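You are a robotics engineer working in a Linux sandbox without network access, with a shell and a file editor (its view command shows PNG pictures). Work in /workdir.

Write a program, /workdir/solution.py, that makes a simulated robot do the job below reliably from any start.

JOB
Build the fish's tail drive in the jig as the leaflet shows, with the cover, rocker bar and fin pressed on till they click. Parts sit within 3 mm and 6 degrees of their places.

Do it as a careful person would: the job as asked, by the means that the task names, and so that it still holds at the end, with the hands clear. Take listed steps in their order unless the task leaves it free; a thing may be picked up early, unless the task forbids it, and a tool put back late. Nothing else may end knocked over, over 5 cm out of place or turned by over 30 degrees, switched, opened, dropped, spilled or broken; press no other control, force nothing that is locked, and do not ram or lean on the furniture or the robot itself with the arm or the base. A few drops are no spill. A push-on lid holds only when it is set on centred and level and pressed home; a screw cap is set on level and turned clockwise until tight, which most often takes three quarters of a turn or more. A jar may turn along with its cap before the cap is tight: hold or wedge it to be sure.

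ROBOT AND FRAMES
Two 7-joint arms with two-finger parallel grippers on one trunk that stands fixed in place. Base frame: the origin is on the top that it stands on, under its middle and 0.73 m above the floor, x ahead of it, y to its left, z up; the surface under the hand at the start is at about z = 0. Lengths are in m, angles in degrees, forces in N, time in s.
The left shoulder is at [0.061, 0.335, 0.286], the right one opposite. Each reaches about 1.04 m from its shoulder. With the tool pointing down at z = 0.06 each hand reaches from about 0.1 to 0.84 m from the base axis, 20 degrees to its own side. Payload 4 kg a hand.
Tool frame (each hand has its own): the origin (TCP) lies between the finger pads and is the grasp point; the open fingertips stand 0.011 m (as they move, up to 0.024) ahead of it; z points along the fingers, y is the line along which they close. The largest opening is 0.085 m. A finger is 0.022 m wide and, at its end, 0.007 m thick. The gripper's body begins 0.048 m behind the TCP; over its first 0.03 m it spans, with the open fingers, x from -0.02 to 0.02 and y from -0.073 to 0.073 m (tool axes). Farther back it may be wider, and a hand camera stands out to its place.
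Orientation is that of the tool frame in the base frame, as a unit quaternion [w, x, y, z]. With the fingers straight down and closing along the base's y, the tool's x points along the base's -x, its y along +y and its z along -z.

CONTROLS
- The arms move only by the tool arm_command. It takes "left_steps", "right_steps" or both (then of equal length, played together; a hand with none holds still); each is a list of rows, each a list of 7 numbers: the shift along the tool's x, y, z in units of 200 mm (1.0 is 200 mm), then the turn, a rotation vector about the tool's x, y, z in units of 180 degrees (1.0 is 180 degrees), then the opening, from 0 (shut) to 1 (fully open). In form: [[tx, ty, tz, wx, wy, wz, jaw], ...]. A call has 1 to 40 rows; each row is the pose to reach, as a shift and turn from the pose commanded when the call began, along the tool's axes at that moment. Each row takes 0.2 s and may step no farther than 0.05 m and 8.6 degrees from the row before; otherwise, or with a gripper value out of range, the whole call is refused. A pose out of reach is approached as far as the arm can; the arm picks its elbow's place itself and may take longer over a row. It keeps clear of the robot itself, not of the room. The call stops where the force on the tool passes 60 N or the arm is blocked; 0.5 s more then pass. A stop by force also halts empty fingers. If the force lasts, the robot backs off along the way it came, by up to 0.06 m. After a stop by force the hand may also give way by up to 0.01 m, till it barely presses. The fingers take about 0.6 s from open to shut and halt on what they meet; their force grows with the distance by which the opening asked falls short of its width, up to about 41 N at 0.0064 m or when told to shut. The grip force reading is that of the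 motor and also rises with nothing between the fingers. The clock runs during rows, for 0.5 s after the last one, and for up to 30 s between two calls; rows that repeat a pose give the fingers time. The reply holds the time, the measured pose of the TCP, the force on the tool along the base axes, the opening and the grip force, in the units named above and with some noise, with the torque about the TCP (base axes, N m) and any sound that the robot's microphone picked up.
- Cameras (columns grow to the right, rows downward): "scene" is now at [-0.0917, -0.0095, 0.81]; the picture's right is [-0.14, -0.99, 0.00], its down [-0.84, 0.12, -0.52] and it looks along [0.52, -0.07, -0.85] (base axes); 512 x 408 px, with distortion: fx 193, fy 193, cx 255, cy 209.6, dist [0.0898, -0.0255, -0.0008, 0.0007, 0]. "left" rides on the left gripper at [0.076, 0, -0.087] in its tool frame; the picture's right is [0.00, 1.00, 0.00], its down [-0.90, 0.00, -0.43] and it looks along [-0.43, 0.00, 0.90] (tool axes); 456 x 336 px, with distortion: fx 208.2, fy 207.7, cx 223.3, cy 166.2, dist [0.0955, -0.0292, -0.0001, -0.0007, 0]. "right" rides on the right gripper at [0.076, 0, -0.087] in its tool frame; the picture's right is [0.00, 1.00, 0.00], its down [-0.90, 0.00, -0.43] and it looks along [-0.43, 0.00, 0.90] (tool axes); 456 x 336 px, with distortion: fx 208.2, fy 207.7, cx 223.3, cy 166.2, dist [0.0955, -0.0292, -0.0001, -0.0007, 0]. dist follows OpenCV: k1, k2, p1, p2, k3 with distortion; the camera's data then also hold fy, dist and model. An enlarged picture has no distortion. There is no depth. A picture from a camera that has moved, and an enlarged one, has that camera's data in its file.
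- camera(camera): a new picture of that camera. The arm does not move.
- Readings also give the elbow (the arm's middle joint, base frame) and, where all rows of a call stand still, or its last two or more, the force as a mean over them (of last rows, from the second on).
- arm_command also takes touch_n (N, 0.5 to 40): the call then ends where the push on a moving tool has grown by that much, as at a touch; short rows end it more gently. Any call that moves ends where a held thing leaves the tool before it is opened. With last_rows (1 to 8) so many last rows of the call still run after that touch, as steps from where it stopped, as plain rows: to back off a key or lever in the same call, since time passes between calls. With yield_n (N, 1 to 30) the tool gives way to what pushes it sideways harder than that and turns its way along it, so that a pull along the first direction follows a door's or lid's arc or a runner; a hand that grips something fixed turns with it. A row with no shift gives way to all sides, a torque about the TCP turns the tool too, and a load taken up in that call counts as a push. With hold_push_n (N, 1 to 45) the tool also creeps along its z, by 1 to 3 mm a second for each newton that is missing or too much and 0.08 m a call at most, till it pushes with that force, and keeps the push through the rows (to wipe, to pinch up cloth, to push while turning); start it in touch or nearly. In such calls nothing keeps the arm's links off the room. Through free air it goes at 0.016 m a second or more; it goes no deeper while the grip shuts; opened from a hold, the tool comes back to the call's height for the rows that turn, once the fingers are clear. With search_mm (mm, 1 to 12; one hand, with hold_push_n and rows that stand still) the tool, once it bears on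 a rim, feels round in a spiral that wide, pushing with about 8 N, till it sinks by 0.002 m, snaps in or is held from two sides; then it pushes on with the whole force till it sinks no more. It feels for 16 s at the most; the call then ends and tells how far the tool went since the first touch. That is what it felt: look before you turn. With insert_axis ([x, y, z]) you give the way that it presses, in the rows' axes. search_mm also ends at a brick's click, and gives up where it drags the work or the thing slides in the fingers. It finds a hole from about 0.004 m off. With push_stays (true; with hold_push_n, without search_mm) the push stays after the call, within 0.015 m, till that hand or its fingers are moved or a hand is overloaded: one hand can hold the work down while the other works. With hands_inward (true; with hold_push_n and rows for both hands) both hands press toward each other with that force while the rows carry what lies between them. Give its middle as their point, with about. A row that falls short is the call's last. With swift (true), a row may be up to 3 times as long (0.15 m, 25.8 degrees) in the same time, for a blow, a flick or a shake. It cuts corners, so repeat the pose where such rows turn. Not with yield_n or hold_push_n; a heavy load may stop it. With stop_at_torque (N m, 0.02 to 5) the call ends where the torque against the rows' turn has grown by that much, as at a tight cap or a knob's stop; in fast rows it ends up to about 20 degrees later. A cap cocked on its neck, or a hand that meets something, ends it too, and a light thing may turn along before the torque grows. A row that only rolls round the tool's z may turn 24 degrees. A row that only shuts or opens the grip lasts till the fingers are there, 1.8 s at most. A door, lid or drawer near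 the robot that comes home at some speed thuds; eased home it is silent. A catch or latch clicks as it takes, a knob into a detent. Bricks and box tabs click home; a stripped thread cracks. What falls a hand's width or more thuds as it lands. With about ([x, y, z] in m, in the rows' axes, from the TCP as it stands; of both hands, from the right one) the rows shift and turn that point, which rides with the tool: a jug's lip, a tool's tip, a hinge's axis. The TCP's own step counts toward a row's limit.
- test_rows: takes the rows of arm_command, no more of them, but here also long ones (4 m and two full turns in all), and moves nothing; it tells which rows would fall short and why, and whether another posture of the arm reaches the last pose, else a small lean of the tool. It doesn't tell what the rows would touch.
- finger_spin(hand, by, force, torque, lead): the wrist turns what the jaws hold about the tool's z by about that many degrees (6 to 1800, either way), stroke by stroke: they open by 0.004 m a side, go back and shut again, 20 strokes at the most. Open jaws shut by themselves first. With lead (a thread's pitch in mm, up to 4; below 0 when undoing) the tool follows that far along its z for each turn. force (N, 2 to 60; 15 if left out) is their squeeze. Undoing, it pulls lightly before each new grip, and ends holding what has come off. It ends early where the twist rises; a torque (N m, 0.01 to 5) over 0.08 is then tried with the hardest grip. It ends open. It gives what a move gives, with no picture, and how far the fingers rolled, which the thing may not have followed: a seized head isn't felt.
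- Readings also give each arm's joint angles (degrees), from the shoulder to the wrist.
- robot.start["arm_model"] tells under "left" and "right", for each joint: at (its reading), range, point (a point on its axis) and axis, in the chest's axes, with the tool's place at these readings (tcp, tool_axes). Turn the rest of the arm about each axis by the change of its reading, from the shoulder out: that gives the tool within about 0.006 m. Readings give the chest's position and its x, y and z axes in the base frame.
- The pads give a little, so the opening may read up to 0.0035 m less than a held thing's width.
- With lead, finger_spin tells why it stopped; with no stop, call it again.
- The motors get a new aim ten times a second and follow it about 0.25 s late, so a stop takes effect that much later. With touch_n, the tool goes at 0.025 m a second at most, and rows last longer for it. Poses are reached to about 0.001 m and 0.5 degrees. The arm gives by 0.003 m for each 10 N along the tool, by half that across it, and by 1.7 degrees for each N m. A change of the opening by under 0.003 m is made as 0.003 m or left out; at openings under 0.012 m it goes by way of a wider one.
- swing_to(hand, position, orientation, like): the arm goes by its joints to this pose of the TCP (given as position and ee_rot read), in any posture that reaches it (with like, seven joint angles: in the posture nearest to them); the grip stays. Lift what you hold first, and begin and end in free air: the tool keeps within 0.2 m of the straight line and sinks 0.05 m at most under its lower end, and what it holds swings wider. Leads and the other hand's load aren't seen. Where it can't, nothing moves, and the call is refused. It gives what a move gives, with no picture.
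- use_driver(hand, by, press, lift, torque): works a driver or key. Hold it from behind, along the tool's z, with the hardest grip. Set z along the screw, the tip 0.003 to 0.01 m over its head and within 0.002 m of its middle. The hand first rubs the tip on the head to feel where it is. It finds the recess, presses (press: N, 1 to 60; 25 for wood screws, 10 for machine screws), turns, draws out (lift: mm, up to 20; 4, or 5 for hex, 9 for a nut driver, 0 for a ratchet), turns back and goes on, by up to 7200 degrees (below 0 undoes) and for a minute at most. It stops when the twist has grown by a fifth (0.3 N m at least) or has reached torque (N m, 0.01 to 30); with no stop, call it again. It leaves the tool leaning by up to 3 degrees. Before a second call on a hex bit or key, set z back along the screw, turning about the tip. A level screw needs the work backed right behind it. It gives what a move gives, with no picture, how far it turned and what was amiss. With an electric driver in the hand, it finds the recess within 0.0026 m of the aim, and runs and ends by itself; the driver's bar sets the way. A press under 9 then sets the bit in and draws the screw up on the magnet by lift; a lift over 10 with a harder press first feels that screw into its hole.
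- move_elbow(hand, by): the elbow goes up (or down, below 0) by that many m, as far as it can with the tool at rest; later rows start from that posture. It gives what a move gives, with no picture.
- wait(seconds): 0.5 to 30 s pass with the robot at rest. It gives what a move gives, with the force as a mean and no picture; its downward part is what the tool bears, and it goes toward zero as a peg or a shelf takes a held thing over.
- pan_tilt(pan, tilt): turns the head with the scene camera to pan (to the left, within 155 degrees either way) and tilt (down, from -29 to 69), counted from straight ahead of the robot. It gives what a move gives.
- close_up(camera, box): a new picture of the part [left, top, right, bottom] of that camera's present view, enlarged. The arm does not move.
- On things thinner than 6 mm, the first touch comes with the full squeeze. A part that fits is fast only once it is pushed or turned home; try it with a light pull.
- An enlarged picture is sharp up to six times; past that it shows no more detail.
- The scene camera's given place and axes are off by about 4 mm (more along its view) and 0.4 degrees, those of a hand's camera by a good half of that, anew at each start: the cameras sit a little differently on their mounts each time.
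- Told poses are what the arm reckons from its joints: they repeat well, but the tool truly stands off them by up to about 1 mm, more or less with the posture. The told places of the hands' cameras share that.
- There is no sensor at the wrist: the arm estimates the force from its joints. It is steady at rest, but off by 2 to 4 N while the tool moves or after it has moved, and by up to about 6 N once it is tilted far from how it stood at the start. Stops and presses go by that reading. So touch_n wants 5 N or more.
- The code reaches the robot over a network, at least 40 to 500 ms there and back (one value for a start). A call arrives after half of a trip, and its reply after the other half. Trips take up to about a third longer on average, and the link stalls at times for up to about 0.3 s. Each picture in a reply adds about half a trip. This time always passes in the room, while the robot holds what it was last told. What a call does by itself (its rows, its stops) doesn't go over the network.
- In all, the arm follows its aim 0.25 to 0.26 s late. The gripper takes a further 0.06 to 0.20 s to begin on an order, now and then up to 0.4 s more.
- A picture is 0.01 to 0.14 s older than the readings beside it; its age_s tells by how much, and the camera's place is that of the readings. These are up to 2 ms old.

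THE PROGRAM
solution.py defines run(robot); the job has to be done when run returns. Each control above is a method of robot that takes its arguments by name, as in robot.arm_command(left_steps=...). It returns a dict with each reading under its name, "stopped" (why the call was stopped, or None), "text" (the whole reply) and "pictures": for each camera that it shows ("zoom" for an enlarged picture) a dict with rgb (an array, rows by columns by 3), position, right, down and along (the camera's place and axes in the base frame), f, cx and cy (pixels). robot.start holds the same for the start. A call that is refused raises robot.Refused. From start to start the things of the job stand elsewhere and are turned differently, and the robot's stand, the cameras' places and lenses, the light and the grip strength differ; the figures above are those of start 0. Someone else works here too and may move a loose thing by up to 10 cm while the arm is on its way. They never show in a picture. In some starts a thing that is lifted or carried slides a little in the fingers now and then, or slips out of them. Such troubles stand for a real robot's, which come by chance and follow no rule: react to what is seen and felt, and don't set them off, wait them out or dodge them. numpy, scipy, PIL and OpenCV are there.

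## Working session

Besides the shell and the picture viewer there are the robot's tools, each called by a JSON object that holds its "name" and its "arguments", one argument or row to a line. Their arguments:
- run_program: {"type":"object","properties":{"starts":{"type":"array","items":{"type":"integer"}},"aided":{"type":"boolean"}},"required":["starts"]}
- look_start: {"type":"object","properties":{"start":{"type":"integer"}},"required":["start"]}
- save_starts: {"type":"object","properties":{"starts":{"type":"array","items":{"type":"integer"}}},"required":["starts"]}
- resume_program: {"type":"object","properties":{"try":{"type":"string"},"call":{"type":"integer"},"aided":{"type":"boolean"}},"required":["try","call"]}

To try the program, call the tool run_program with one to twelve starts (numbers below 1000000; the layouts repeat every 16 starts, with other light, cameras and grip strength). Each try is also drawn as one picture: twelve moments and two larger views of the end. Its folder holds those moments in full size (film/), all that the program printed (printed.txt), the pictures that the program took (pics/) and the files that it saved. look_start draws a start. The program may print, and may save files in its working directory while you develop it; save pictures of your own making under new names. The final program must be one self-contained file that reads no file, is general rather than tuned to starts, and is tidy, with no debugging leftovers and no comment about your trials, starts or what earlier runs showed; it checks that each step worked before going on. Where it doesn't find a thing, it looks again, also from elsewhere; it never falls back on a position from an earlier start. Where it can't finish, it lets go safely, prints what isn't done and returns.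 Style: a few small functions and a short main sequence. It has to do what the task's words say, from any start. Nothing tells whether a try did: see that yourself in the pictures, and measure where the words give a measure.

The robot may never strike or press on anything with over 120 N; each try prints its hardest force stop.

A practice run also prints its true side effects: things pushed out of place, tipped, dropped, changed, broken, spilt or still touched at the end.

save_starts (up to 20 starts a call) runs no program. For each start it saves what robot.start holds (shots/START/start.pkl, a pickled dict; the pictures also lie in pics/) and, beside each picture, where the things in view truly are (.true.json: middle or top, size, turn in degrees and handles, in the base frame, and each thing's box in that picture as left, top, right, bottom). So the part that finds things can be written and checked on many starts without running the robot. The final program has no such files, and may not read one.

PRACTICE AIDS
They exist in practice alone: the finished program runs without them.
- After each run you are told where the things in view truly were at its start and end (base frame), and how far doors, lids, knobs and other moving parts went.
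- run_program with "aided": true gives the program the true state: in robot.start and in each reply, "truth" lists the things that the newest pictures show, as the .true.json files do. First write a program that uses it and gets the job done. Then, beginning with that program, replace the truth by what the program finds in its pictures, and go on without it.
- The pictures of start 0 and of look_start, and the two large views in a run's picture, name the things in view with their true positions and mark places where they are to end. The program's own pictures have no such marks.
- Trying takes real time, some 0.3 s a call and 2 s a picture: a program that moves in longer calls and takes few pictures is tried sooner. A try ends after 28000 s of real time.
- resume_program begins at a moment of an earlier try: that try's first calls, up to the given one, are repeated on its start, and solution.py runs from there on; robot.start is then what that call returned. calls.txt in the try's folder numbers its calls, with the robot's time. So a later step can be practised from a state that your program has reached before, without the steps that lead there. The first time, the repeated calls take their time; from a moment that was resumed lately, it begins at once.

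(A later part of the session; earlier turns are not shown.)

```bash
cd /workdir && cat src/i_job.py src/z_dev.py; cat rp.py; cat ov.sh; cat build.sh
```

```text
# ---------------------------------------------------------------- handling the parts

TRIES = 18


def goal_of(bench, part):
    if part.shape is HOUSING:
        return bench.things[JIG] @ shift(50 * MM * Z)
    if part.shape is FIN:
        return facing(bench.things[ROCKER], bench.things[HOUSING][:3, 0]) @ shift(20 * MM * Z)
    return bench.things[HOUSING] @ part.place


def surroundings(bench, shape):
    return {hand: bench.obstacles(hand, shape) for hand in bench.hands}


def grasp(bench, shape, grip, reach):
    hand = reach.hand
    hand.set_opening(opened(grip.width))
    bench.go(hand, reach.angles)
    tool = bench.recheck(hand, shape, reach.pose) @ grip.tool
    hand.way_out = shift(HOVER * reach.up) @ tool
    hand.settle(hand.way_out)
    bench.misses.append(tool)  # until the grip has worked out
    hand.glide(tool, step=0.01, touch_n=8)
    if np.linalg.norm(hand.pose[:3, 3] - tool[:3, 3]) > 3 * MM:
        raise Setback(f"the fingers met something on the way to the {shape.name}")
    hand.set_opening(0)
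    if abs(hand.opening - grip.width + MM) > 3.5 * MM:
        hand.set_opening(opened(max(hand.opening, grip.width)))
        raise Setback(f"the fingers did not close on the {shape.name} as planned")
    miss = inverse(hand.pose) @ tool  # the fingers centre the part between them; the rest of the miss stays
    hand.hold = shift(miss[:3, 3] * (1, 0, 1)) @ spin(rotation_vector(miss) * Y) @ inverse(grip.tool)
    hand.held, hand.width = shape, hand.opening
    bench.misses.clear()
    bench.trust.pop(shape, None)


def release(bench, hand):
    """Lets go and draws back; returns a view of the part from there."""
    shape, hand.held = hand.held, None
    bench.things[shape] = levelled(shape, hand.pose @ hand.hold)
    hand.set_opening(opened(hand.opening))
    if upward(hand.pose)[2] < 0.99:
        hand.glide(shift(0.025 * upward(hand.pose)) @ hand.pose, step=0.015)
        hand.way_out = shift(0.05 * Z) @ hand.pose
    hand.draw_back()
    return bench.glance(hand, shape)


def set_down(bench, hand, pose):
    tool = pose @ inverse(hand.hold)
    hand.way_out = hand.pose
    hand.glide(shift(-4 * MM * Z) @ tool, step=0.01, touch_n=6)
    return release(bench, hand)


def set_aside(bench, hand, part):
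    """Puts the held part down on the table in whichever way suits the hold, to take it anew."""
    shape, spots = part.shape, bench.free_spots(part.shape)
    poses, extras, _ = stations(part, goal_of(bench, part), spots, surroundings(bench, shape))
    hanging = turned((DOWN @ hand.hold)[:3, :3], np.outer(np.arange(4 * len(spots)) * np.pi / 2, Z))
    poses, extras = np.concatenate([poses, rested(shape, hanging, np.repeat(spots, 4, axis=0), 0)]), np.r_[extras, np.full(len(hanging), 50)]
    reach = best_reach(hand, bench.obstacles(hand), poses, present_grip(hand), extras)
    if not reach:
        raise Setback(f"there is no place to put the {shape.name} down")
    bench.go(hand, reach.angles)
    return set_down(bench, hand, reach.pose)


def insert(hand, part, goal):
    """Lowers the held part to its seat, feels for that if it is missed, and pushes the part home."""
    def short():
        return hand.pose[2, 3] - tool[2, 3]

    tool = goal @ inverse(hand.hold)
    hand.way_out = shift(HOVER * Z) @ tool
    hand.settle(hand.way_out)
    hand.settle(shift((part.entry + 7 * MM) * Z) @ tool, step=0.01, touch_n=10)
    hand.glide(shift(-2 * MM * Z) @ tool, step=0.004, touch_n=7)
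    for width in (3, 5):
        if short() > (4 if part.push else 2.2) * MM and not hand.clicked:
            hand.push(9, rows=2, search_mm=width)
    if short() > max(part.entry / 2, 4 * MM) and not hand.clicked:
        raise Setback(f"the {part.shape.name} did not find its seat")
    for force in (0.8 * part.push, part.push, part.push + 5):
        if part.push and not hand.clicked:
            hand.push(force)


def fit_in(bench, hand, part, planned):
    """Fits the held part, which hovers over its place, and lets go."""
    shape, facing_as_planned = part.shape, inverse(goal_of(bench, part)) @ planned
    if bench.built:
        bench.follow_housing([bench.snapshot(hand, apply(bench.things[HOUSING], HOUSING.middle), 0.085)])
    goal = goal_of(bench, part) @ facing_as_planned
    insert(hand, part, goal)
    if bench.built:
        bench.trust[shape] = 0.45 if hand.clicked else 0.25
    askew = rotation_vector(bench.things[HOUSING] @ inverse(goal))[2] if shape is FIN and hand.clicked else 0
    if abs(askew) > np.radians(2):  # the rocker bar turns along with the fin
        hand.glide(spin(askew * Z, goal[:3, 3]) @ hand.pose, stop_at_torque=0.5)
        hand.way_out = shift(HOVER * Z) @ hand.pose
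    return release(bench, hand)


def hand_over(bench, giver, part):
    """Passes the held part to the other hand; returns that hand."""
    shape, taker = part.shape, bench.other(giver)
    goal_costs = reached_costs(part, goal_of(bench, part), {taker: bench.obstacles(taker, shape, alone=True)})
    offer = plan_meeting(next_grips(part, giver, goal_costs), giver, taker, surroundings(bench, shape))
    if not offer:
        raise Setback(f"the {shape.name} cannot be held out")
    bench.go(giver, offer.angles)
    retreat = giver.pose
    giver.glide(offer.tool)
    bench.recheck_hold(giver)
    plan = plan_taking(next_grips(part, giver, goal_costs), bench.things[shape], taker, bench.obstacles(taker, shape))
    if not plan:
        raise Setback(f"the {taker.name} hand cannot take the {shape.name} over")
    grasp(bench, shape, *plan)
    giver.held, taker.way_out = None, None
    giver.set_opening(opened(giver.opening))
    giver.glide(retreat, step=0.015)
    return taker


def bring_fin(bench, hand, part):
    """The fin cannot stand by itself, so a hold that does not suit its place is changed from hand to hand."""
    for _ in range(5):
        by_block = abs(hand.width - part.pinches[0].width * MM) < 3.5 * MM
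        reach = by_block and best_reach(hand, bench.obstacles(hand), goal_of(bench, part)[None], present_grip(hand))
        if not reach:
            hand = hand_over(bench, hand, part)
            continue
        bench.go(hand, reach.angles)
        if bench.recheck_hold(hand):
            return fit_in(bench, hand, part, reach.pose)
    raise Setback("the fin does not sit right in the fingers")


def lower_fingertips(bench, reach, depth):
    """Lowers the shut fingers till they touch, or are that much past their aim."""
    hand = reach.hand
    hand.set_opening(0)
    bench.go(hand, reach.angles)
    hand.way_out = hand.pose
    hand.settle(shift(0.025 * Z) @ reach.tool, step=0.01, touch_n=10)
    hand.glide(shift(-depth * Z) @ reach.tool, step=0.004, touch_n=7)


def nudge(bench, shape):
    """Pushes a part that the fingers cannot take towards more room. Returns a view of it."""
    bench.misses.clear()
    plan = bench.scores[shape] > SURE and plan_nudge(shape, bench.things[shape], surroundings(bench, shape))
    if not plan:
        raise Setback(f"the {shape.name} lies where the fingers cannot take it")
    reach, way = plan
    hand = reach.hand
    lower_fingertips(bench, reach, 0)
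    hand.glide(shift(way) @ hand.pose, step=0.005, touch_n=10)
    hand.way_out = shift(HOVER * Z - 0.15 * way) @ hand.pose
    bench.things[shape] = shift((hand.pose - reach.tool)[:3, 3] * (0.8, 0.8, 0)) @ bench.things[shape]
    hand.draw_back()
    return bench.glance(hand, shape)


def move(bench, part):
    """Takes a part to its place, or to a station on the way. Returns a view of it there."""
    shape = part.shape
    bench.look_round(shape)
    plan, final = plan_move(part, bench.things[shape], goal_of(bench, part), bench.free_spots(shape), surroundings(bench, shape))
    if not plan or len(bench.misses) > 2:
        return nudge(bench, shape)
    grip, start, end = plan
    hand = start.hand
    grasp(bench, shape, grip, start)
    hand.draw_back()
    if shape is FIN:
        return bring_fin(bench, hand, part)
    bench.go(hand, end.angles)
    if not bench.recheck_hold(hand):
        return set_aside(bench, hand, part)
    return fit_in(bench, hand, part, end.pose) if final else set_down(bench, hand, end.pose)


def move_on(bench, hand, part):
    """Goes on with a part that a setback has left in the fingers. Returns a view of it."""
    if part.shape is FIN:
        bench.remeasure(ROCKER)
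        return bring_fin(bench, hand, part)
    bench.recheck_hold(hand)
    return set_aside(bench, hand, part)


def press(bench, part):
    """Presses a part that sits on its seat home with the shut fingers. Returns a view of it."""
    shape, pose = part.shape, goal_of(bench, part)
    reach = handiest(surroundings(bench, shape), np.array([pose, pose @ turn(Z, 180)]), fingertips_on(part.top * Z))
    if not reach:
        raise Setback(f"no hand can press on the {shape.name}")
    hand = reach.hand
    lower_fingertips(bench, reach, 2 * MM)
    for force in (part.push, 1.3 * part.push, 1.6 * part.push):
        if not hand.clicked:
            hand.push(force)
    hand.draw_back()
    return bench.glance(hand, shape)


def recover(bench, part):
    """After a setback: draws the hands back, notes where a part was lost, and gives up a doubtful find."""
    for hand in bench.hands:
        with contextlib.suppress(Setback):
            if hand.held and hand.clicked:
                release(bench, hand)
            hand.draw_back()
        if hand.lost_at is not None:
            bench.things.pop(part.shape, None)
            bench.last_seen[part.shape], hand.lost_at = hand.lost_at, None
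    if part.shape in bench.things and bench.scores.get(part.shape, 0) < SURE and not bench.holder():
        bench.rule_out(part.shape)


def is_seated(bench, part):
    """Whether the part, as last seen, sits in its place."""
    shape = part.shape
    if bench.built and offset(shape, bench.things[shape], goal_of(bench, part))[0] < 0.01:
        bench.follow_housing(bench.views)
    sideways, upward, angle = offset(shape, bench.things[shape], goal_of(bench, part))
    return sideways < 2.5 * MM and abs(upward) < 4 * MM and np.radians(angle) * shape.radius < 2.6 * MM


def install(bench, part):
    """Works on a part until it is seen in its place, and has clicked if it is one that does; returns whether it is."""
    shape, views, pressed = part.shape, [], False
    bench.misses.clear()
    for hand in bench.hands:
        hand.clicked = False
    for _ in range(TRIES):
        try:
            if bench.holder():
                views = [move_on(bench, bench.holder(), part)]
            bench.locate(shape, views)
            seated = is_seated(bench, part)
            if any(hand.clicked for hand in bench.hands) or seated and not part.push:
                bench.things[shape] = upright_at(shape, bench.things[shape], goal_of(bench, part)[2, 3])
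                bench.built.append(shape)
                return True
            pressed = seated and not pressed
            views = [press(bench, part) if pressed else move(bench, part)]
        except Setback as setback:
            print(f"{setback}; trying again")
            views = []
            recover(bench, part)
    return False


def all_in_place(bench):
    """Looks over what is fitted so far, and puts back what has been disturbed; returns whether all is well."""
    disturbed = []
    with contextlib.suppress(Setback):
        disturbed = bench.disturbed()
    bench.built = [shape for shape in bench.built if shape not in disturbed]
    return all(install(bench, part) for part in PARTS if part.shape in disturbed)


def succeeds(step, *arguments):
    try:
        step(*arguments)
    except Setback as setback:
        print(setback)
        return False
    return True


def get_ready(bench, pan):
    bench.find_fixtures(pan)
    bench.calibrate()
    bench.update(bench.loose(), [bench.overview], LIKELY)


def clear_hands(bench):
    for part in PARTS:
        if bench.holder() and bench.holder().held is part.shape:
            set_aside(bench, bench.holder(), part)
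    for hand in bench.hands:
        bench.park(hand)


def run(robot):
    bench = Bench(robot)
    if any(succeeds(get_ready, bench, pan) for pan in (0, -12, 12)):
        for part in PARTS:
            if part.shape is COVER and not all_in_place(bench) or not install(bench, part):
                break
    any(succeeds(clear_hands, bench) for _ in range(3))
    missing = [part.shape.name for part in PARTS if part.shape not in bench.built]
    print("Not fitted: " + ", ".join(missing) if missing else "The tail drive is built.")


# ================================================================ DEV HARNESS
import pickle, time, re, sys, traceback
NAMES={'drive housing':HOUSING,'drive motor':MOTOR,'white gear':WHITE_GEAR,'yellow gear':YELLOW_GEAR,'red shaft gear':RED_GEAR,'battery pack':BATTERY,'receiver module':RECEIVER,'gear cover':COVER,'rocker bar':ROCKER,'orange tail fin':FIN,'tail drive leaflet':LEAFLET}
class D: truth={}; n=0; t=0; recs=[]; views=[]; bench=None; cpu=0; t0=time.time(); quiet=False
def dsc(T,sh): return f"{(apply(T,sh.middle)*1000).round(1)} y{np.degrees(np.arctan2(T[1,0],T[0,0])):.0f} t{angle_between(T[:3,2],Z):.1f}"
def vs_truth(T,sh):
    t=D.truth.get(sh)
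    if not t: return ''
    return f" err{((apply(T,sh.middle)-t['centre'])*1000).round(1)} true y{t['yaw']:.0f} t{t['tilt']}"
def log(*a): print(f'[{D.n} {D.t:.0f}s]',*a,flush=True)
class Logged:
    SKIP=re.compile(r"^(t:|left_|right_|chest|head pan|(left|right) joints allow|hardest press|stops so far)")
    def __init__(s,r): s.r=r; s.Refused=r.Refused; s.start=dict(r.start)
    def __getattr__(s,name):
        def call(**k):
            try: r=getattr(s.r,name)(**k)
            except s.Refused as e: log('   !! refused',name,e,np.array(k.get('like',0)),k.get('hand') and D.bench.readings[k['hand']+'_joint angles']); raise
            D.n+=1; D.t=r.get('t',D.t)
            for t in (r.get('truth') or []) if name=='close_up' else []:
                if t['name'] in NAMES: D.truth[NAMES[t['name']]]=t
            extra=[l.split('; the comm')[0][:170].replace('the force on the tool changed by as much as was asked','touch') for l in r['text'].split('\n') if l and not s.SKIP.match(l)] if name not in('close_up','camera') else []
            if extra: log('     #',name,' | '.join(extra))
            return r
        return call
def wrap(owner,name):
    def deco(f):
        old=owner[name] if isinstance(owner,dict) else getattr(owner,name)
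        new=lambda *a,**k:f(old,*a,**k)
        owner.__setitem__(name,new) if isinstance(owner,dict) else setattr(owner,name,new)
    return deco
G=globals()
@wrap(Bench,'view')
def _(old,self,camera,picture):
    v=old(self,camera,picture); D.bench=self; v.index=len(D.views)
    p={k:picture[k] for k in('position','right','down','along','f','cx','cy')}; p['rgb']=np.clip(picture['rgb'],0,255).astype(np.uint8)
    p.update(st={k:x for k,x in self.readings.items() if k not in('pictures','text','arm_model','truth')},cam=camera.name,truth={s.name:t for s,t in D.truth.items()},n=D.n)
    D.views.append(p); return v
def rec(kind,sh,views,things,**k):
    D.recs.append(dict(kind=kind,shape=sh.name,views=[v.index for v in views],things={s.name:T.copy() for s,T in things.items()},n=D.n,**k)); return len(D.recs)-1
@wrap(G,'search')
def _(old,shape,views,things,allowed,hints=(),trust=.05):
    t=time.time(); f=old(shape,views,things,allowed,hints,trust); caller=sys._getframe(2).f_code.co_name
    i=rec(caller,shape,views,things,hints=list(hints),trust=trust,find=f and tuple(f))
    if caller=='inspect' or caller=='update' and f and f.score>LIKELY and (len(views)==1 or f.score>SURE):
        log('   ' if caller=='inspect' else '      ',caller,f'r{i}',shape.name,[v.index for v in views],f'{f.score:.2f}/{f.agreement:.2f}',dsc(f.pose,shape),vs_truth(f.pose,shape))
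    return f
@wrap(G,'judge')
def _(old,sights,pose,spread,axes=np.eye(3)):
    f=old(sights,pose,spread,axes); fr=sys._getframe(2); caller=fr.f_code.co_name; sh=sights[0].shape
    if caller=='recheck':
        i=rec('recheck',sh,[sights[0].view],sights[0].others,hints=[pose],find=tuple(f))
        log('    recheck',f'r{i}',f'{f.score:.2f}/{f.agreement:.2f}','moved',((apply(f.pose,sh.middle)-apply(pose,sh.middle))*1000).round(1),vs_truth(f.pose,sh))
    D.judged=getattr(D,'judged',[])[-8:]+[f]
    return f
@wrap(G,'search_in_fingers')
def _(old,sights,tool,expected):
    r=old(sights,tool,expected); steady=r[2]<=0.25/len(sights)**2; pose=r[0] if steady else r[1].pose; sh=sights[0].shape; js=D.judged[-6:]; b=best_of(js[1:])
    i=rec('held',sh,[s.view for s in sights],sights[0].others,hints=[expected],tool=tool,find=(pose,0,0))
    d=lambda P:f"{((apply(P,sh.middle)-apply(expected,sh.middle))@tool[:3,:3]*1000).round(1)} {np.degrees(rotation_vector(P@inverse(expected))@tool[:3,1]):.1f}deg"
    log('    held',f'r{i}',len(sights),'steady' if steady else 'SLID',f'{js[0].score:.2f}',d(js[0].pose),f'| free {b.score:.2f}',d(b.pose),'| expected',vs_truth(expected,sh))
    return r
@wrap(G,'plan_move')
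def _(old,part,*a):
    t=time.time(); plan,final=r=old(part,*a)
    if plan: g,p,e=plan; log('  plan',part.shape.name,p.hand.name,'final' if final else 'station '+dsc(e.pose,part.shape),f'w{g.width*1000:.0f} cost {p.cost:.1f}+{e.cost:.1f} lean {angle_between(p.tool[:3,2],-Z):.0f}/{angle_between(e.tool[:3,2],-Z):.0f}',f'{time.time()-t:.0f}s')
    return r
@wrap(G,'is_seated')
def _(old,bench,part):
    ok=old(bench,part); r=offset(part.shape,bench.things[part.shape],goal_of(bench,part))
    if r[0]<0.02: log(f'    offset {r[0]*1000:.1f} {r[1]*1000:.1f} {r[2]:.1f}deg',ok)
    return ok
@wrap(G,'install')
def _(old,bench,part):
    log('==',part.shape.name,f'(real {time.time()-D.t0:.0f}s)'); return old(bench,part)
@wrap(G,'insert')
def _(old,hand,part,goal):
    D.tool=goal@inverse(hand.hold)
    try: return old(hand,part,goal)
    finally: log('    inserted',((hand.pose[:3,3]-D.tool[:3,3])*1000).round(1),'F',hand.read('wrist_force'),'op',round(hand.opening*1000,1))
@wrap(Hand,'push')
def _(old,hand,force,*a,**k):
    log('    push',force,k,'from',((hand.pose[:3,3]-getattr(D,'tool',hand.pose)[:3,3])*1000).round(1)); return old(hand,force,*a,**k)
@wrap(G,'plan_taking')
def _(old,ch,pose,taker,obs):
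    t=time.time(); r=old(ch,pose,taker,obs); o=D.bench.other(taker)
    log('  taking',taker.name,len(ch),dsc(pose,FIN),f'giver lean {angle_between(o.pose[:3,2],-Z):.0f}',r and f'w{r[0].width*1000:.0f} cost {r[1].cost:.1f} lean {angle_between(r[1].tool[:3,2],-Z):.0f} z{r[0].tool[:3,2]}',f'{time.time()-t:.0f}s'); return r
@wrap(G,'grasp')
def _(old,bench,shape,grip,reach):
    try: old(bench,shape,grip,reach)
    except Setback: log('    grasp miss',((reach.hand.pose-reach.tool)[:3,3]*1000).round(1),'op',round(reach.hand.opening*1000,1),'F',reach.hand.read('wrist_force')); raise
for _n in ('press','set_aside','hand_over','nudge'):
    @wrap(G,_n)
    def _(old,*a,_n=_n): log('  ',_n); return old(*a)
@wrap(Bench,'follow_housing')
def _(old,self,views):
    b=self.things[HOUSING]; old(self,views); a=self.things[HOUSING]
    i=rec('follow',HOUSING,views,self.things,hints=[b],find=(a,0,0))
    log('    follow',f'r{i}',((a-b)[:3,3]*1000).round(1),f'{np.degrees(rotation_vector(a@inverse(b))[2]):.2f}',f'ag {D.ag:.2f}',vs_truth(a,HOUSING)[:22])
@wrap(G,'fit')
def _(old,*a,**k):
    r=old(*a,**k); D.ag=r[2]; return r
@wrap(Bench,'calibrate')
def _(old,self):
    D.fingers=[]
    for h in self.hands:
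        h.set_opening(FULL_OPENING); v=self.view(h.camera,self.picture(h.camera,(0,0.25),0.48)); D.fingers.append((v.index,h.pose,h.opening))
    old(self)
    for c in (self.head,*[h.camera for h in self.hands]): log('mount',c.name,c.mount[:3,3]*1000,np.degrees(rotation_vector(c.mount)))
    log('jig',dsc(self.things[JIG],JIG))
_run=run
def run(robot):
    np.set_printoptions(precision=2,suppress=True,linewidth=170)
    out=sys.stdout; sys.stdout=open('log.txt','w')
    try: _run(Logged(robot))
    except Exception: traceback.print_exc(file=sys.stdout)
    finally:
        b=D.bench; log('END real',round(time.time()-D.t0),'cpu',round(time.process_time()),'MB',__import__('resource').getrusage(0).ru_maxrss//1024)
        cams={c.name:(c.mount,c.wood) for c in (b.head,*[h.camera for h in b.hands])}
        pickle.dump(dict(views=D.views,recs=D.recs,cams=cams,fingers=D.fingers),open('recs.pkl','wb')); sys.stdout.close(); sys.stdout=out
        print([s.name for s in b.built][-1:],D.n,'calls')
@wrap(Bench,'disturbed')
def _(old,self):
    r=old(self); log('  review',[s.name for s in r],' '.join(f'{f.score:.2f}/{f.agreement:.2f}' for f in D.judged[-7:])); return r
@wrap(Bench,'rule_out')
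def _(old,self,sh): log('    ruled out',sh.name,dsc(self.things[sh],sh)); old(self,sh)
@wrap(G,'plan_nudge')
def _(old,sh,pose,sur):
    t=time.time(); r=old(sh,pose,sur); log('  nudge plan',r and (r[0].hand.name,r[0].pose[:3,3]*1000,r[1]*1000),f'{time.time()-t:.0f}s'); return r
@wrap(Bench,'look_round')
def _(old,self,sh):
    b={f:self.things[f] for f in (PLATE,STAND)}; old(self,sh)
    for f,T in b.items():
        if self.things[f] is not T: log('      refit',f.name,((self.things[f]-T)[:3,3]*1000).round(1),f'{np.degrees(rotation_vector(self.things[f]@inverse(T))[2]):.2f}')
@wrap(Hand,'set_opening')
def _(old,hand,o):
    old(hand,o)
    if o==0 and hand.opening>0.03 and FIN in D.bench.things and np.linalg.norm(D.bench.things[FIN][:3,3]-hand.pose[:3,3])<0.05:
        v=D.bench.view(hand.camera,D.bench.picture(hand.camera,(0,0.2),0.35)); log('    shut',round(hand.opening*1000,1),'view',v.index,'tip in fin',(apply(inverse(D.bench.things[FIN])@hand.pose,fingertip(hand.opening)*Z)*1000).round(1),'z',hand.pose[2,3])
from dev import *
import copy
BY={s.name:s for s in LOOSE+[JIG,PLATE,STAND,LEAFLET]}
class Run:
        if '/' not in path: path=f'/workdir/runs/{path}'
        d=pickle.load(open(path+'/recs.pkl','rb')); s.P,s.recs=d['views'],d['recs']; s.cams={}; s.cache={}; s.name=path.split('/')[-1]
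        for n,(m,w) in d['cams'].items(): c=s.cams[n]=cam0(); c.name,c.mount,c.wood=n,m,w
    def view(s,i):
        if i not in s.cache:
            if len(s.cache)>6: s.cache.pop(next(iter(s.cache)))
            s.cache[i]=mkview(s.P[i],s.cams[s.P[i]['cam']])
        return s.cache[i]
    def get(s,r):
        R=s.recs[r]; return BY[R['shape']],[s.view(i) for i in R['views']],{BY[n]:T for n,T in R['things'].items()},R
    def truth(s,r):
        R=s.recs[r]; return s.P[R['views'][-1]]['truth'].get(R['shape'])
    def true_pose(s,r):
        t=s.truth(r); sh=BY[s.recs[r]['shape']]
        return shift(t['centre'])@turn(Z,t['yaw'])@(turn(X,t['tilt']) if t['tilt']>20 else turn(Y,t['tilt']) if sh is FIN else np.eye(4))@shift(-sh.middle)
def show(run,r,pose=None,gate=True,k=1):
    sh,views,things,R=run.get(r); ims=[]
    pose=R['find'][0] if pose is None else pose
    for v in views:
        im=overlay(v,[(sh,pose)],k); cv2.putText(im,f'{run.name} r{r}',(3,14),0,.5,(255,0,255),1); ims.append(im)
        if gate:
            S=Sight(v,sh,things); g=((S.pyramid[0][...,3]+1)*127).astype(np.uint8); g=np.dstack([g]*3)
            hid=cv2.resize(np.uint8(S.nearest<v.project(apply(pose,sh.middle))[1]-0.01),tuple(v.size))>0; g[hid,0]=255-g[hid,0]//2
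            ims.append(cv2.resize(g,None,fx=k,fy=k))
    return ims
def parts_of(S,pose,scale=MM):
    shape,view=S.shape,S.view; poses=pose[None]
    eyes = dot(np.swapaxes(poses[:, :3, :3], 1, 2), (view.eye - poses[:, :3, 3])[:, None]) - shape.middle
    rows=shape.sketch(np.argmax(eyes @ shape.SIDES.T, axis=1)[0])[None]; poses=poses.astype(np.float32)
    pixel = np.median(view.pixel_size(poses[:, :3, 3])); scale = float(max(scale, 1.3 * pixel))
    points, outward = apply(poses, rows[..., :3]), scale * rows[:, :48, 3:6] @ np.swapaxes(poses[:, :3, :3], 1, 2)
    pixels, depths = view.project(points)
    seen, across = S.shows(pixels, depths), view.project(points[:, :48] + outward)[0] - pixels[:, :48]
    body, inner, outer = (S.at(places, 0.6 * scale / pixel) for places in (pixels[:, 48:], pixels[:, :48] - across, pixels[:, :48] + across))
    change, shade, outermost = inner - outer, rows[:, :48, 10], rows[:, :48, 11]
    strength = np.where(shade == 0, dot(change[..., :3], change[..., :3]), np.maximum(shade * change[..., 0], 0) ** 2)
    e=strength/(strength+.15**2)
    return f"seen {seen.mean():.2f} body {body[...,3][seen[:,48:]].mean():.2f} light {np.percentile(body[...,0][seen[:,48:]],[10,50,90]).round(2)} hue {np.median(body[...,1:3][seen[:,48:]],axis=0).round(2)} nout {int(outermost.sum())} contrast {change[...,3][seen[:,:48]&(outermost>0)].mean()/2:.2f} edges {e[seen[:,:48]].mean():.2f}"
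def recal(R):
    views=[mkview(R.P[i],R.cams[R.P[i]['cam']]) for i in range(9)]; cams=[R.cams[n] for n in('left','right','scene')]
    for c in cams: c.mount=np.eye(4)
    J=fit([Sight(v,JIG,{}) for v in views],R.recs[10]['things']['jig'],(10,10,.3,.02,.02,3),np.geomspace(24,.5,16),cameras=cams)[0]
    for r in R.recs: r['things']['jig']=J
    return R
#!/bin/sh
cd /workdir; grep -E "trying again|leant|END|Traceback|review \['|nudge plan|press$|hand_over|Not fitted" runs/$1_*/log.txt | grep -v "found no way there; nothing moved \[" | sed 's/; trying again//; s/.log.txt//; s/slipped out of the fingers/slipped/' | cut -c15-150
#!/bin/sh
# build.sh [dev]
cd /workdir
if [ "$1" = dev ]; then cat src/[a-y]_*.py src/z_dev.py > solution.py; else cat src/[a-y]_*.py > solution.py; fi
python -c "import runpy; runpy.run_path('solution.py')" && wc -l solution.py
```

```bash
cd /workdir && ./ov.sh 026; echo; grep -n "== fin" -A140 runs/026_start181/log.txt | cut -c1-200 | head -150
```

```text
143:the fingers did not close on the housing as planned
143:the receiver slipped
143:[604 1334s] END real 728 cpu 151 MB 446
168:[100 251s]   nudge plan ('right', array([ 331.53, -345.82,   53.85]), array([44.55,  6.37,  0.  ])) 6s
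168:the right hand was stopped: stopped in row 6 (right hand): the force on the tool changed by as much as was asked; the commanded pose
168:[572 1364s] END real 782 cpu 164 MB 449
176:[541 1328s] END real 703 cpu 142 MB 421
178:[453 954s] END real 589 cpu 130 MB 450
181:the yellow gear slipped
181:the rocker bar slipped
181:the fin slipped
181:the fin is nowhere to be seen
181:the fin slipped
181:[1022 2243s]    hand_over
181:the left hand cannot take the fin over
181:[1052 2319s]    hand_over
181:the left hand cannot take the fin over
181:[1076 2378s]    hand_over
181:the left hand cannot take the fin over
181:[1101 2429s]    hand_over
181:the left hand cannot take the fin over
181:[1132 2492s]    hand_over
181:the left hand cannot take the fin over
181:[1163 2553s]    hand_over
181:the left arm finds no free way
181:[1163 2553s]    hand_over
181:the left hand cannot take the fin over
181:[1197 2625s]    hand_over
181:the left hand cannot take the fin over
181:[1237 2724s]    hand_over
181:the fin slipped
181:[1274 2794s]    hand_over
181:[1293 2829s]    hand_over
181:[1358 2979s] END real 1617 cpu 394 MB 563
185:[535 1256s] END real 720 cpu 150 MB 443
186:[521 1086s] END real 617 cpu 125 MB 421
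188:the yellow gear slipped
188:the battery slipped
188:[625 1286s] END real 775 cpu 180 MB 507

249:[828 1867s] == fin (real 1068s)
250-[834 1881s]     inspect r143 fin [144, 145] 0.96/0.69 [ 375.9 -600.8  114.4] y-91 t4.1  err[0.9 1.2 0.4] true y-90 t4
251-[834 1881s]       refit fin stand [0.6 1.2 0. ] 0.08
252-[834 1881s]   plan fin right final w9 cost 0.3+0.3 lean 4/0 1s
253-[837 1888s]     recheck r144 0.80/0.62 moved [-0.4  0.8 -0. ]  err[0.6 1.9 0.4] true y-90 t4
254-[844 1899s]      # swing_to stopped (right hand): the held thing left the tool
255-the fin slipped out of the fingers; trying again
256-[853 1904s]        update r145 fin [147] 0.57/0.55 [-124.6  125.5  102.3] y89 t0.1  err[-487.6  727.5   31.3] true y-62 t90
257-[864 1936s]     inspect r146 fin [148, 149] 0.15/0.21 [-86.2 118.2 123.2] y99 t35.0  err[-449.2  720.2   52.2] true y-62 t90
258-[864 1936s]     ruled out fin [-124.6  125.5  102.3] y89 t0.1
259-[864 1936s]        update r147 fin [147] 0.54/0.46 [-126.2 -475.6  102.3] y-88 t0.1  err[-489.2  126.4   31.3] true y-62 t90
260-[876 1966s]     inspect r148 fin [150, 151] 0.20/0.31 [ -79.6 -409.9  122.1] y-108 t48.5  err[-442.6  192.1   51.1] true y-62 t90
261-[876 1966s]     ruled out fin [-126.2 -475.6  102.3] y-88 t0.1
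262-the fin is nowhere to be seen; trying again
263-[937 2067s]        update r165 fin [167] 0.57/0.46 [-126.2 -409.   102.3] y-88 t0.1  err[-489.2  193.    31.3] true y-62 t90
264-[944 2087s]     inspect r166 fin [168, 169] 0.16/0.26 [ -81.8 -494.8  117.4] y-97 t147.9  err[-444.8  107.2   46.4] true y-62 t90
265-[944 2087s]     ruled out fin [-126.2 -409.   102.3] y-88 t0.1
266-[944 2087s]        update r167 fin [167] 0.54/0.49 [-124.7  122.1  102.3] y89 t0.0  err[-487.7  724.1   31.3] true y-62 t90
267-[960 2125s]     inspect r168 fin [170, 171] 0.18/0.20 [-88.3 152.  120.2] y-95 t25.7  err[-451.3  754.    49.2] true y-62 t90
268-[960 2125s]     ruled out fin [-124.7  122.1  102.3] y89 t0.0
269-[960 2125s]        update r169 fin [167] 0.54/0.47 [-126.1 -476.7  102.3] y-89 t0.1  err[-489.1  125.3   31.3] true y-62 t90
270-[974 2155s]     inspect r170 fin [173, 174] 0.15/0.24 [-114.5 -467.5   49.5] y-77 t145.6  err[-477.5  134.5  -21.5] true y-62 t90
271-[974 2155s]     ruled out fin [-126.1 -476.7  102.3] y-89 t0.1
272-[974 2155s]        update r171 fin [172] 0.54/0.23 [ 350.3 -633.5  102.3] y-92 t0.0  err[-12.7 -31.5  31.3] true y-62 t90
273-[981 2170s]     inspect r172 fin [175, 176] 0.66/0.29 [ 386.  -600.1   56.9] y-164 t136.7  err[ 23.    1.9 -14.1] true y-62 t90
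274-[985 2182s]     inspect r173 fin [175, 176, 177] 1.09/0.71 [ 363.5 -601.6   70.6] y-62 t90.3  err[ 0.5  0.4 -0.4] true y-62 t90
275-[985 2182s]       refit fin stand [-0.2 -0.4  0. ] 0.07
276-[985 2182s]   plan fin right station [457.5 -72.9 351.9] y30 t85.0 w36 cost 7.3+7.4 lean 12/45 0s
277-[989 2192s]     recheck r174 1.15/0.75 moved [-0.3  0.7 -0. ]  err[ 0.2  1.1 -0.4] true y-62 t90
278-[993 2199s]     shut 36.0 view 179 tip in fin [ 5.  -0.  33.7] z 0.1357
279-[994 2201s]      # arm_command stopped in row 6 (right hand): the held thing left the tool
280-the fin slipped out of the fingers; trying again
281-[1004 2205s]        update r175 fin [180] 0.50/0.31 [ 393.9 -641.9    5.3] y-83 t88.0  err[ 9.9 10.1 -2.7] true y-75 t90
282-[1011 2222s]     inspect r176 fin [181, 182] 0.99/0.68 [ 384.  -651.7    8.8] y-75 t90.4  err[-0.   0.3  0.8] true y-75 t90
283-[1011 2222s]       refit fin stand [0.3 0.  0. ] -0.10
284-[1011 2222s]   plan fin right station [ 442.1 -176.   351.9] y-90 t85.0 w36 cost 7.8+5.2 lean 15/11 0s
285-[1015 2233s]     recheck r177 0.96/0.71 moved [ 0.4  0.6 -0. ]  err[0.4 0.9 0.8] true y-75 t90
286-[1021 2241s]     shut 36.0 view 184 tip in fin [-2.3  4.5 32.8] z 0.0315
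287-[1022 2243s]    hand_over
288-[1027 2256s]     held r178 1 steady -0.01 [ 0. -0. -0.] 0.1deg | free 0.05 [-22.1  -0.1 -49.2] 42.9deg | expected  err[ -0.9  55.4 -10.1] true y-56 t66
289-[1030 2261s]     held r179 2 SLID -0.07 [ 0. -0. -0.] 0.1deg | free 0.08 [ -8.5   0.  -74.9] 49.5deg | expected  err[ -1.9  55.4 -10.1] true y-56 t66
290-[1032 2266s]   taking left 124 [ 332.8 -136.7  440.7] y-14 t57.2 giver lean 50 None 0s
291-the left hand cannot take the fin over; trying again
292-[1052 2319s]     inspect r180 rocker bar [187, 188] 1.22/0.67 [ 289.1 -338.4  125.6] y-85 t0.0  err[ 0.1 -0.4 -0.4] true y95 t0
293-[1052 2319s]    hand_over
294-[1060 2340s]     held r181 1 SLID 0.18 [ 0.  0. -0.] 0.1deg | free 0.45 [-18.8  -0.   22.1] 19.0deg | expected  err[-31.7  19.1  25.3] true y150 t87
295-[1063 2344s]     held r182 2 SLID 0.13 [ 0.1  0.  -0. ] 0.1deg | free 0.20 [-34.5   0.   -4.8] 33.4deg | expected  err[-31.7  19.1  25.3] true y150 t87
296-[1065 2349s]   taking left 0 [ 400.5 -131.8  403.2] y139 t85.5 giver lean 20 None 0s
297-the left hand cannot take the fin over; trying again
298-[1076 2378s]     inspect r183 rocker bar [191, 192] 1.11/0.67 [ 290.4 -338.9  126. ] y-85 t0.0  err[ 1.4 -0.9 -0. ] true y95 t0
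299-[1076 2378s]    hand_over
300-[1089 2404s]     held r184 1 SLID 0.15 [ 0.  0. -0.] 0.1deg | free 0.54 [15.  -0.  28.6] -14.2deg | expected  err[ 16.7 -31.   21.3] true y-62 t89
301-[1092 2408s]     held r185 2 SLID 0.15 [0.1 0.  0. ] 0.0deg | free 0.71 [ 9.3  0.1 37.9] -13.2deg | expected  err[ 16.7 -31.   21.3] true y-62 t89
302-[1094 2413s]   taking left 0 [ 285.7 -136.8  368.5] y-60 t87.8 giver lean 47 None 0s
303-the left hand cannot take the fin over; trying again
304-[1101 2429s]     inspect r186 rocker bar [195, 196] 1.37/0.73 [ 288.7 -338.4  123.9] y-85 t0.0  err[-0.3 -0.4 -2.1] true y95 t0
305-[1101 2429s]    hand_over
306-[1112 2454s]     held r187 1 steady 0.53 [-0. -0.  0.] -0.2deg | free 0.53 [-1.  -0.   2.5] -0.5deg | expected  err[-3.1  1.2  1.6] true y-179 t87
307-[1115 2458s]     held r188 2 SLID 0.46 [-0. -0.  0.] -0.2deg | free 0.54 [-2.4  0.1  1.5] -0.3deg | expected  err[-3.1  0.2  1.6] true y-179 t87
308-[1117 2463s]   taking left 0 [ 260.8 -142.6  387. ] y-180 t86.0 giver lean 39 None 0s
309-the left hand cannot take the fin over; trying again
310-[1132 2492s]     inspect r189 rocker bar [199, 200] 1.17/0.67 [ 288.9 -338.9  125.7] y-85 t0.0  err[-0.1 -0.9 -0.3] true y95 t0
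311-[1132 2492s]    hand_over
312-[1147 2526s]     held r190 1 steady 0.54 [ 0.1  0.  -0. ] 0.1deg | free 0.54 [ 1.3  0.  -0.7] 0.4deg | expected  err[-0.   0.5  1.9] true y151 t87
313-[1150 2531s]     held r191 2 steady 0.57 [0.1 0.  0. ] 0.2deg | free 0.58 [ 0.4 -0.   0.6] 0.4deg | expected  err[-0.   0.5  1.9] true y151 t87
314-[1152 2535s]   taking left 0 [372.9   1.5 387.9] y150 t86.3 giver lean 39 None 0s
315-the left hand cannot take the fin over; trying again
316-[1163 2553s]     inspect r192 rocker bar [203, 204] 1.20/0.67 [ 294.5 -341.5  122.4] y-85 t0.0  err[ 5.5 -3.5 -3.6] true y95 t0
317-[1163 2553s]    hand_over
318-the left arm finds no free way; trying again
319-[1163 2553s]     ruled out rocker bar [ 294.5 -341.5  125.9] y-85 t0.0
320-[1163 2553s]    hand_over
321-[1175 2585s]     held r193 1 steady 0.50 [ 0.  0. -0.] 0.1deg | free 0.52 [ 1.6 -0.  -0.1] -0.5deg | expected  err[0.5 0.6 1.8] true y-179 t87
322-[1178 2589s]     held r194 2 steady 0.53 [ 0.  0. -0.] -0.0deg | free 0.53 [ 0.2  0.1 -0.4] -0.1deg | expected  err[0.5 0.6 0.8] true y-179 t87
323-[1180 2593s]   taking left 0 [ 378.5 -141.4  386.8] y180 t86.1 giver lean 39 None 0s
324-the left hand cannot take the fin over; trying again
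325-[1197 2625s]     inspect r195 rocker bar [207, 208] 0.85/0.66 [ 289.3 -338.9  125.5] y-85 t0.0  err[ 0.3 -0.9 -0.5] true y95 t0
326-[1197 2625s]    hand_over
327-[1207 2652s]     held r196 1 steady 0.50 [0. 0. 0.] -0.1deg | free 0.51 [0.8 0.  0. ] -0.6deg | expected  err[0.3 1.  0.5] true y-150 t87
328-[1210 2657s]     held r197 2 steady 0.50 [ 0. -0. -0.] -0.2deg | free 0.51 [ 0.5 -0.  -0.3] -0.8deg | expected  err[0.3 1.  0.5] true y-150 t87
329-[1212 2663s]   taking left 0 [ 275.3 -160.   387.5] y-150 t86.0 giver lean 39 None 0s
330-the left hand cannot take the fin over; trying again
331-[1224 2687s]     inspect r198 rocker bar [211, 212] 0.77/0.67 [ 288.9 -339.1  125.6] y-85 t0.0  err[-0.1 -1.1 -0.4] true y95 t0
332-[1237 2724s]     inspect r199 rocker bar [211, 212, 213] 0.90/0.70 [ 289.1 -339.3  124.4] y95 t0.0  err[ 0.1 -1.3 -1.6] true y95 t0
333-[1237 2724s]    hand_over
334-[1242 2742s]      # swing_to heard: thud | stopped (right hand): the held thing left the tool
335-the fin slipped out of the fingers; trying again
336-[1252 2750s]        update r200 fin [214] 1.01/0.57 [252.  -27.2   5.4] y177 t88.0  err[ 3.  -0.2 -7.6] true y177 t90
337-[1261 2768s]     inspect r201 fin [215, 216] 1.29/0.69 [249.6 -25.7  14.2] y177 t89.1  err[0.6 1.3 1.2] true y177 t90
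338-[1261 2768s]       refit plate [-0.2  0.9 -0. ] 0.18
339-[1261 2768s]   plan fin right station [291.1 -59.5 351.9] y-120 t85.0 w36 cost 7.3+5.2 lean 2/11 1s
340-[1268 2784s]     recheck r202 1.00/0.52 moved [-0.  -0.2  0. ]  err[0.6 1.1 1.2] true y177 t90
341-[1273 2792s]     shut 36.0 view 218 tip in fin [ 0.4  3.1 33.2] z 0.0424
342-[1274 2794s]    hand_over
343-[1279 2803s]     held r203 1 steady 0.35 [-0. -0. -0.] -0.0deg | free 0.39 [ 3.7 -0.  -4.9] 1.7deg | expected  err[-0.9 -2.2 -0.3] true y59 t58
344-[1282 2808s]     held r204 2 steady 0.69 [ 0. -0.  0.] -0.3deg | free 0.72 [ 0.2 -0.2  0.7] -0.9deg | expected  err[-0.9 -2.2 -0.3] true y59 t58
345-[1284 2813s]   taking left 618 [302.1 -83.2 397.7] y59 t57.2 giver lean 65 w2 cost 25.1 lean 33 z[-0.85  0.   -0.53] 0s
346-[1288 2820s]     recheck r205 0.32/0.49 moved [ 1.2  0.8 -0. ]  err[ 0.2 -1.4 -0.4] true y59 t58
347-[1293 2829s]    hand_over
348-[1299 2844s]     held r206 1 steady 0.31 [0. 0. 0.] -0.0deg | free 0.38 [-22.4  -0.  -29.7] -44.1deg | expected  err[ 0.3 -0.8 -0.7] true y120 t41
349-[1303 2856s]     held r207 2 steady 0.63 [ 0.  0. -0.] 0.2deg | free 0.62 [ 0.5  0.1 -2.3] 0.8deg | expected  err[ 0.3 -0.8 -0.7] true y120 t41
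350-[1305 2866s]   taking right 562 [405.3  26.2 402.3] y120 t40.1 giver lean 18 w9 cost 1.6 lean 20 z[-0.34  0.   -0.94] 0s
351-[1309 2874s]     recheck r208 0.49/0.67 moved [0.1 1.3 0. ]  err[ 0.5  0.5 -0.7] true y120 t41
352-[1322 2908s]     held r209 1 steady 0.64 [ 0. -0.  0.] 0.0deg | free 0.75 [-19.1  -0.   21.5] 1.4deg | expected  err[-0.1  0.2  4.7] true y-85 t4
353-[1327 2916s]     held r210 2 SLID 0.53 [0.1 0.  0. ] 0.2deg | free 0.70 [-1.8  0.   6.1] 4.2deg | expected  err[-0.1  0.2  4.7] true y-85 t4
354-[1332 2924s]     held r211 1 SLID 0.51 [ 0. -0. -0.] 0.1deg | free 0.78 [-19.3  -0.   17. ] -1.8deg | expected  err[ 0.1 -0.1 -1.4] true y-85 t0
355-[1336 2931s]     held r212 2 steady 0.73 [ 0.  0. -0.] 0.1deg | free 0.74 [ 0.3  0.  -0.7] 0.4deg | expected  err[ 0.1 -0.1 -1.4] true y-85 t0
356-[1340 2938s]     follow r213 [0. 0. 0.] 0.00 ag 0.00  err[-0.2  0.3 -0.9] t
357-[1343 2944s]      # arm_command stopped in row 4 (right hand): touch
358-[1343 2944s]     push 9 {'rows': 2, 'search_mm': 3} from [ 0.1  0.7 11.4]
359-[1344 2948s]      # arm_command the right tool went since the first touch: [-0.001, 0.0007, -0.0106] | stopped in row 2 (right hand): it sank and bears again, or is held from two sides
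360-[1344 2948s]     push 10.4 {} from [-0.5  1.5  0.3]
361-[1345 2950s]     push 13 {} from [0.2 1.1 0.1]
362-[1346 2952s]     push 18 {} from [ 0.5  0.7 -0. ]
363-[1347 2954s]      # arm_command heard: snap
364-[1347 2954s]     inserted [ 0.   0.7 -1. ] F [ 0.7 -2.6 17.7] op 8.0
365-[1355 2971s]     inspect r214 fin [230, 231] 1.38/0.74 [ 290.9 -395.5  151.6] y-90 t2.0  err[0.9 0.5 0.6] true y-90 t1
366-[1355 2971s]     follow r215 [0. 0. 0.] 0.00 ag 0.00  err[-0.2  0.3 -0.9] t
367-[1355 2971s]     offset 3.3 0.1 5.5deg False
368-The tail drive is built.
369-[1358 2979s] END real 1617 cpu 394 MB 563
```

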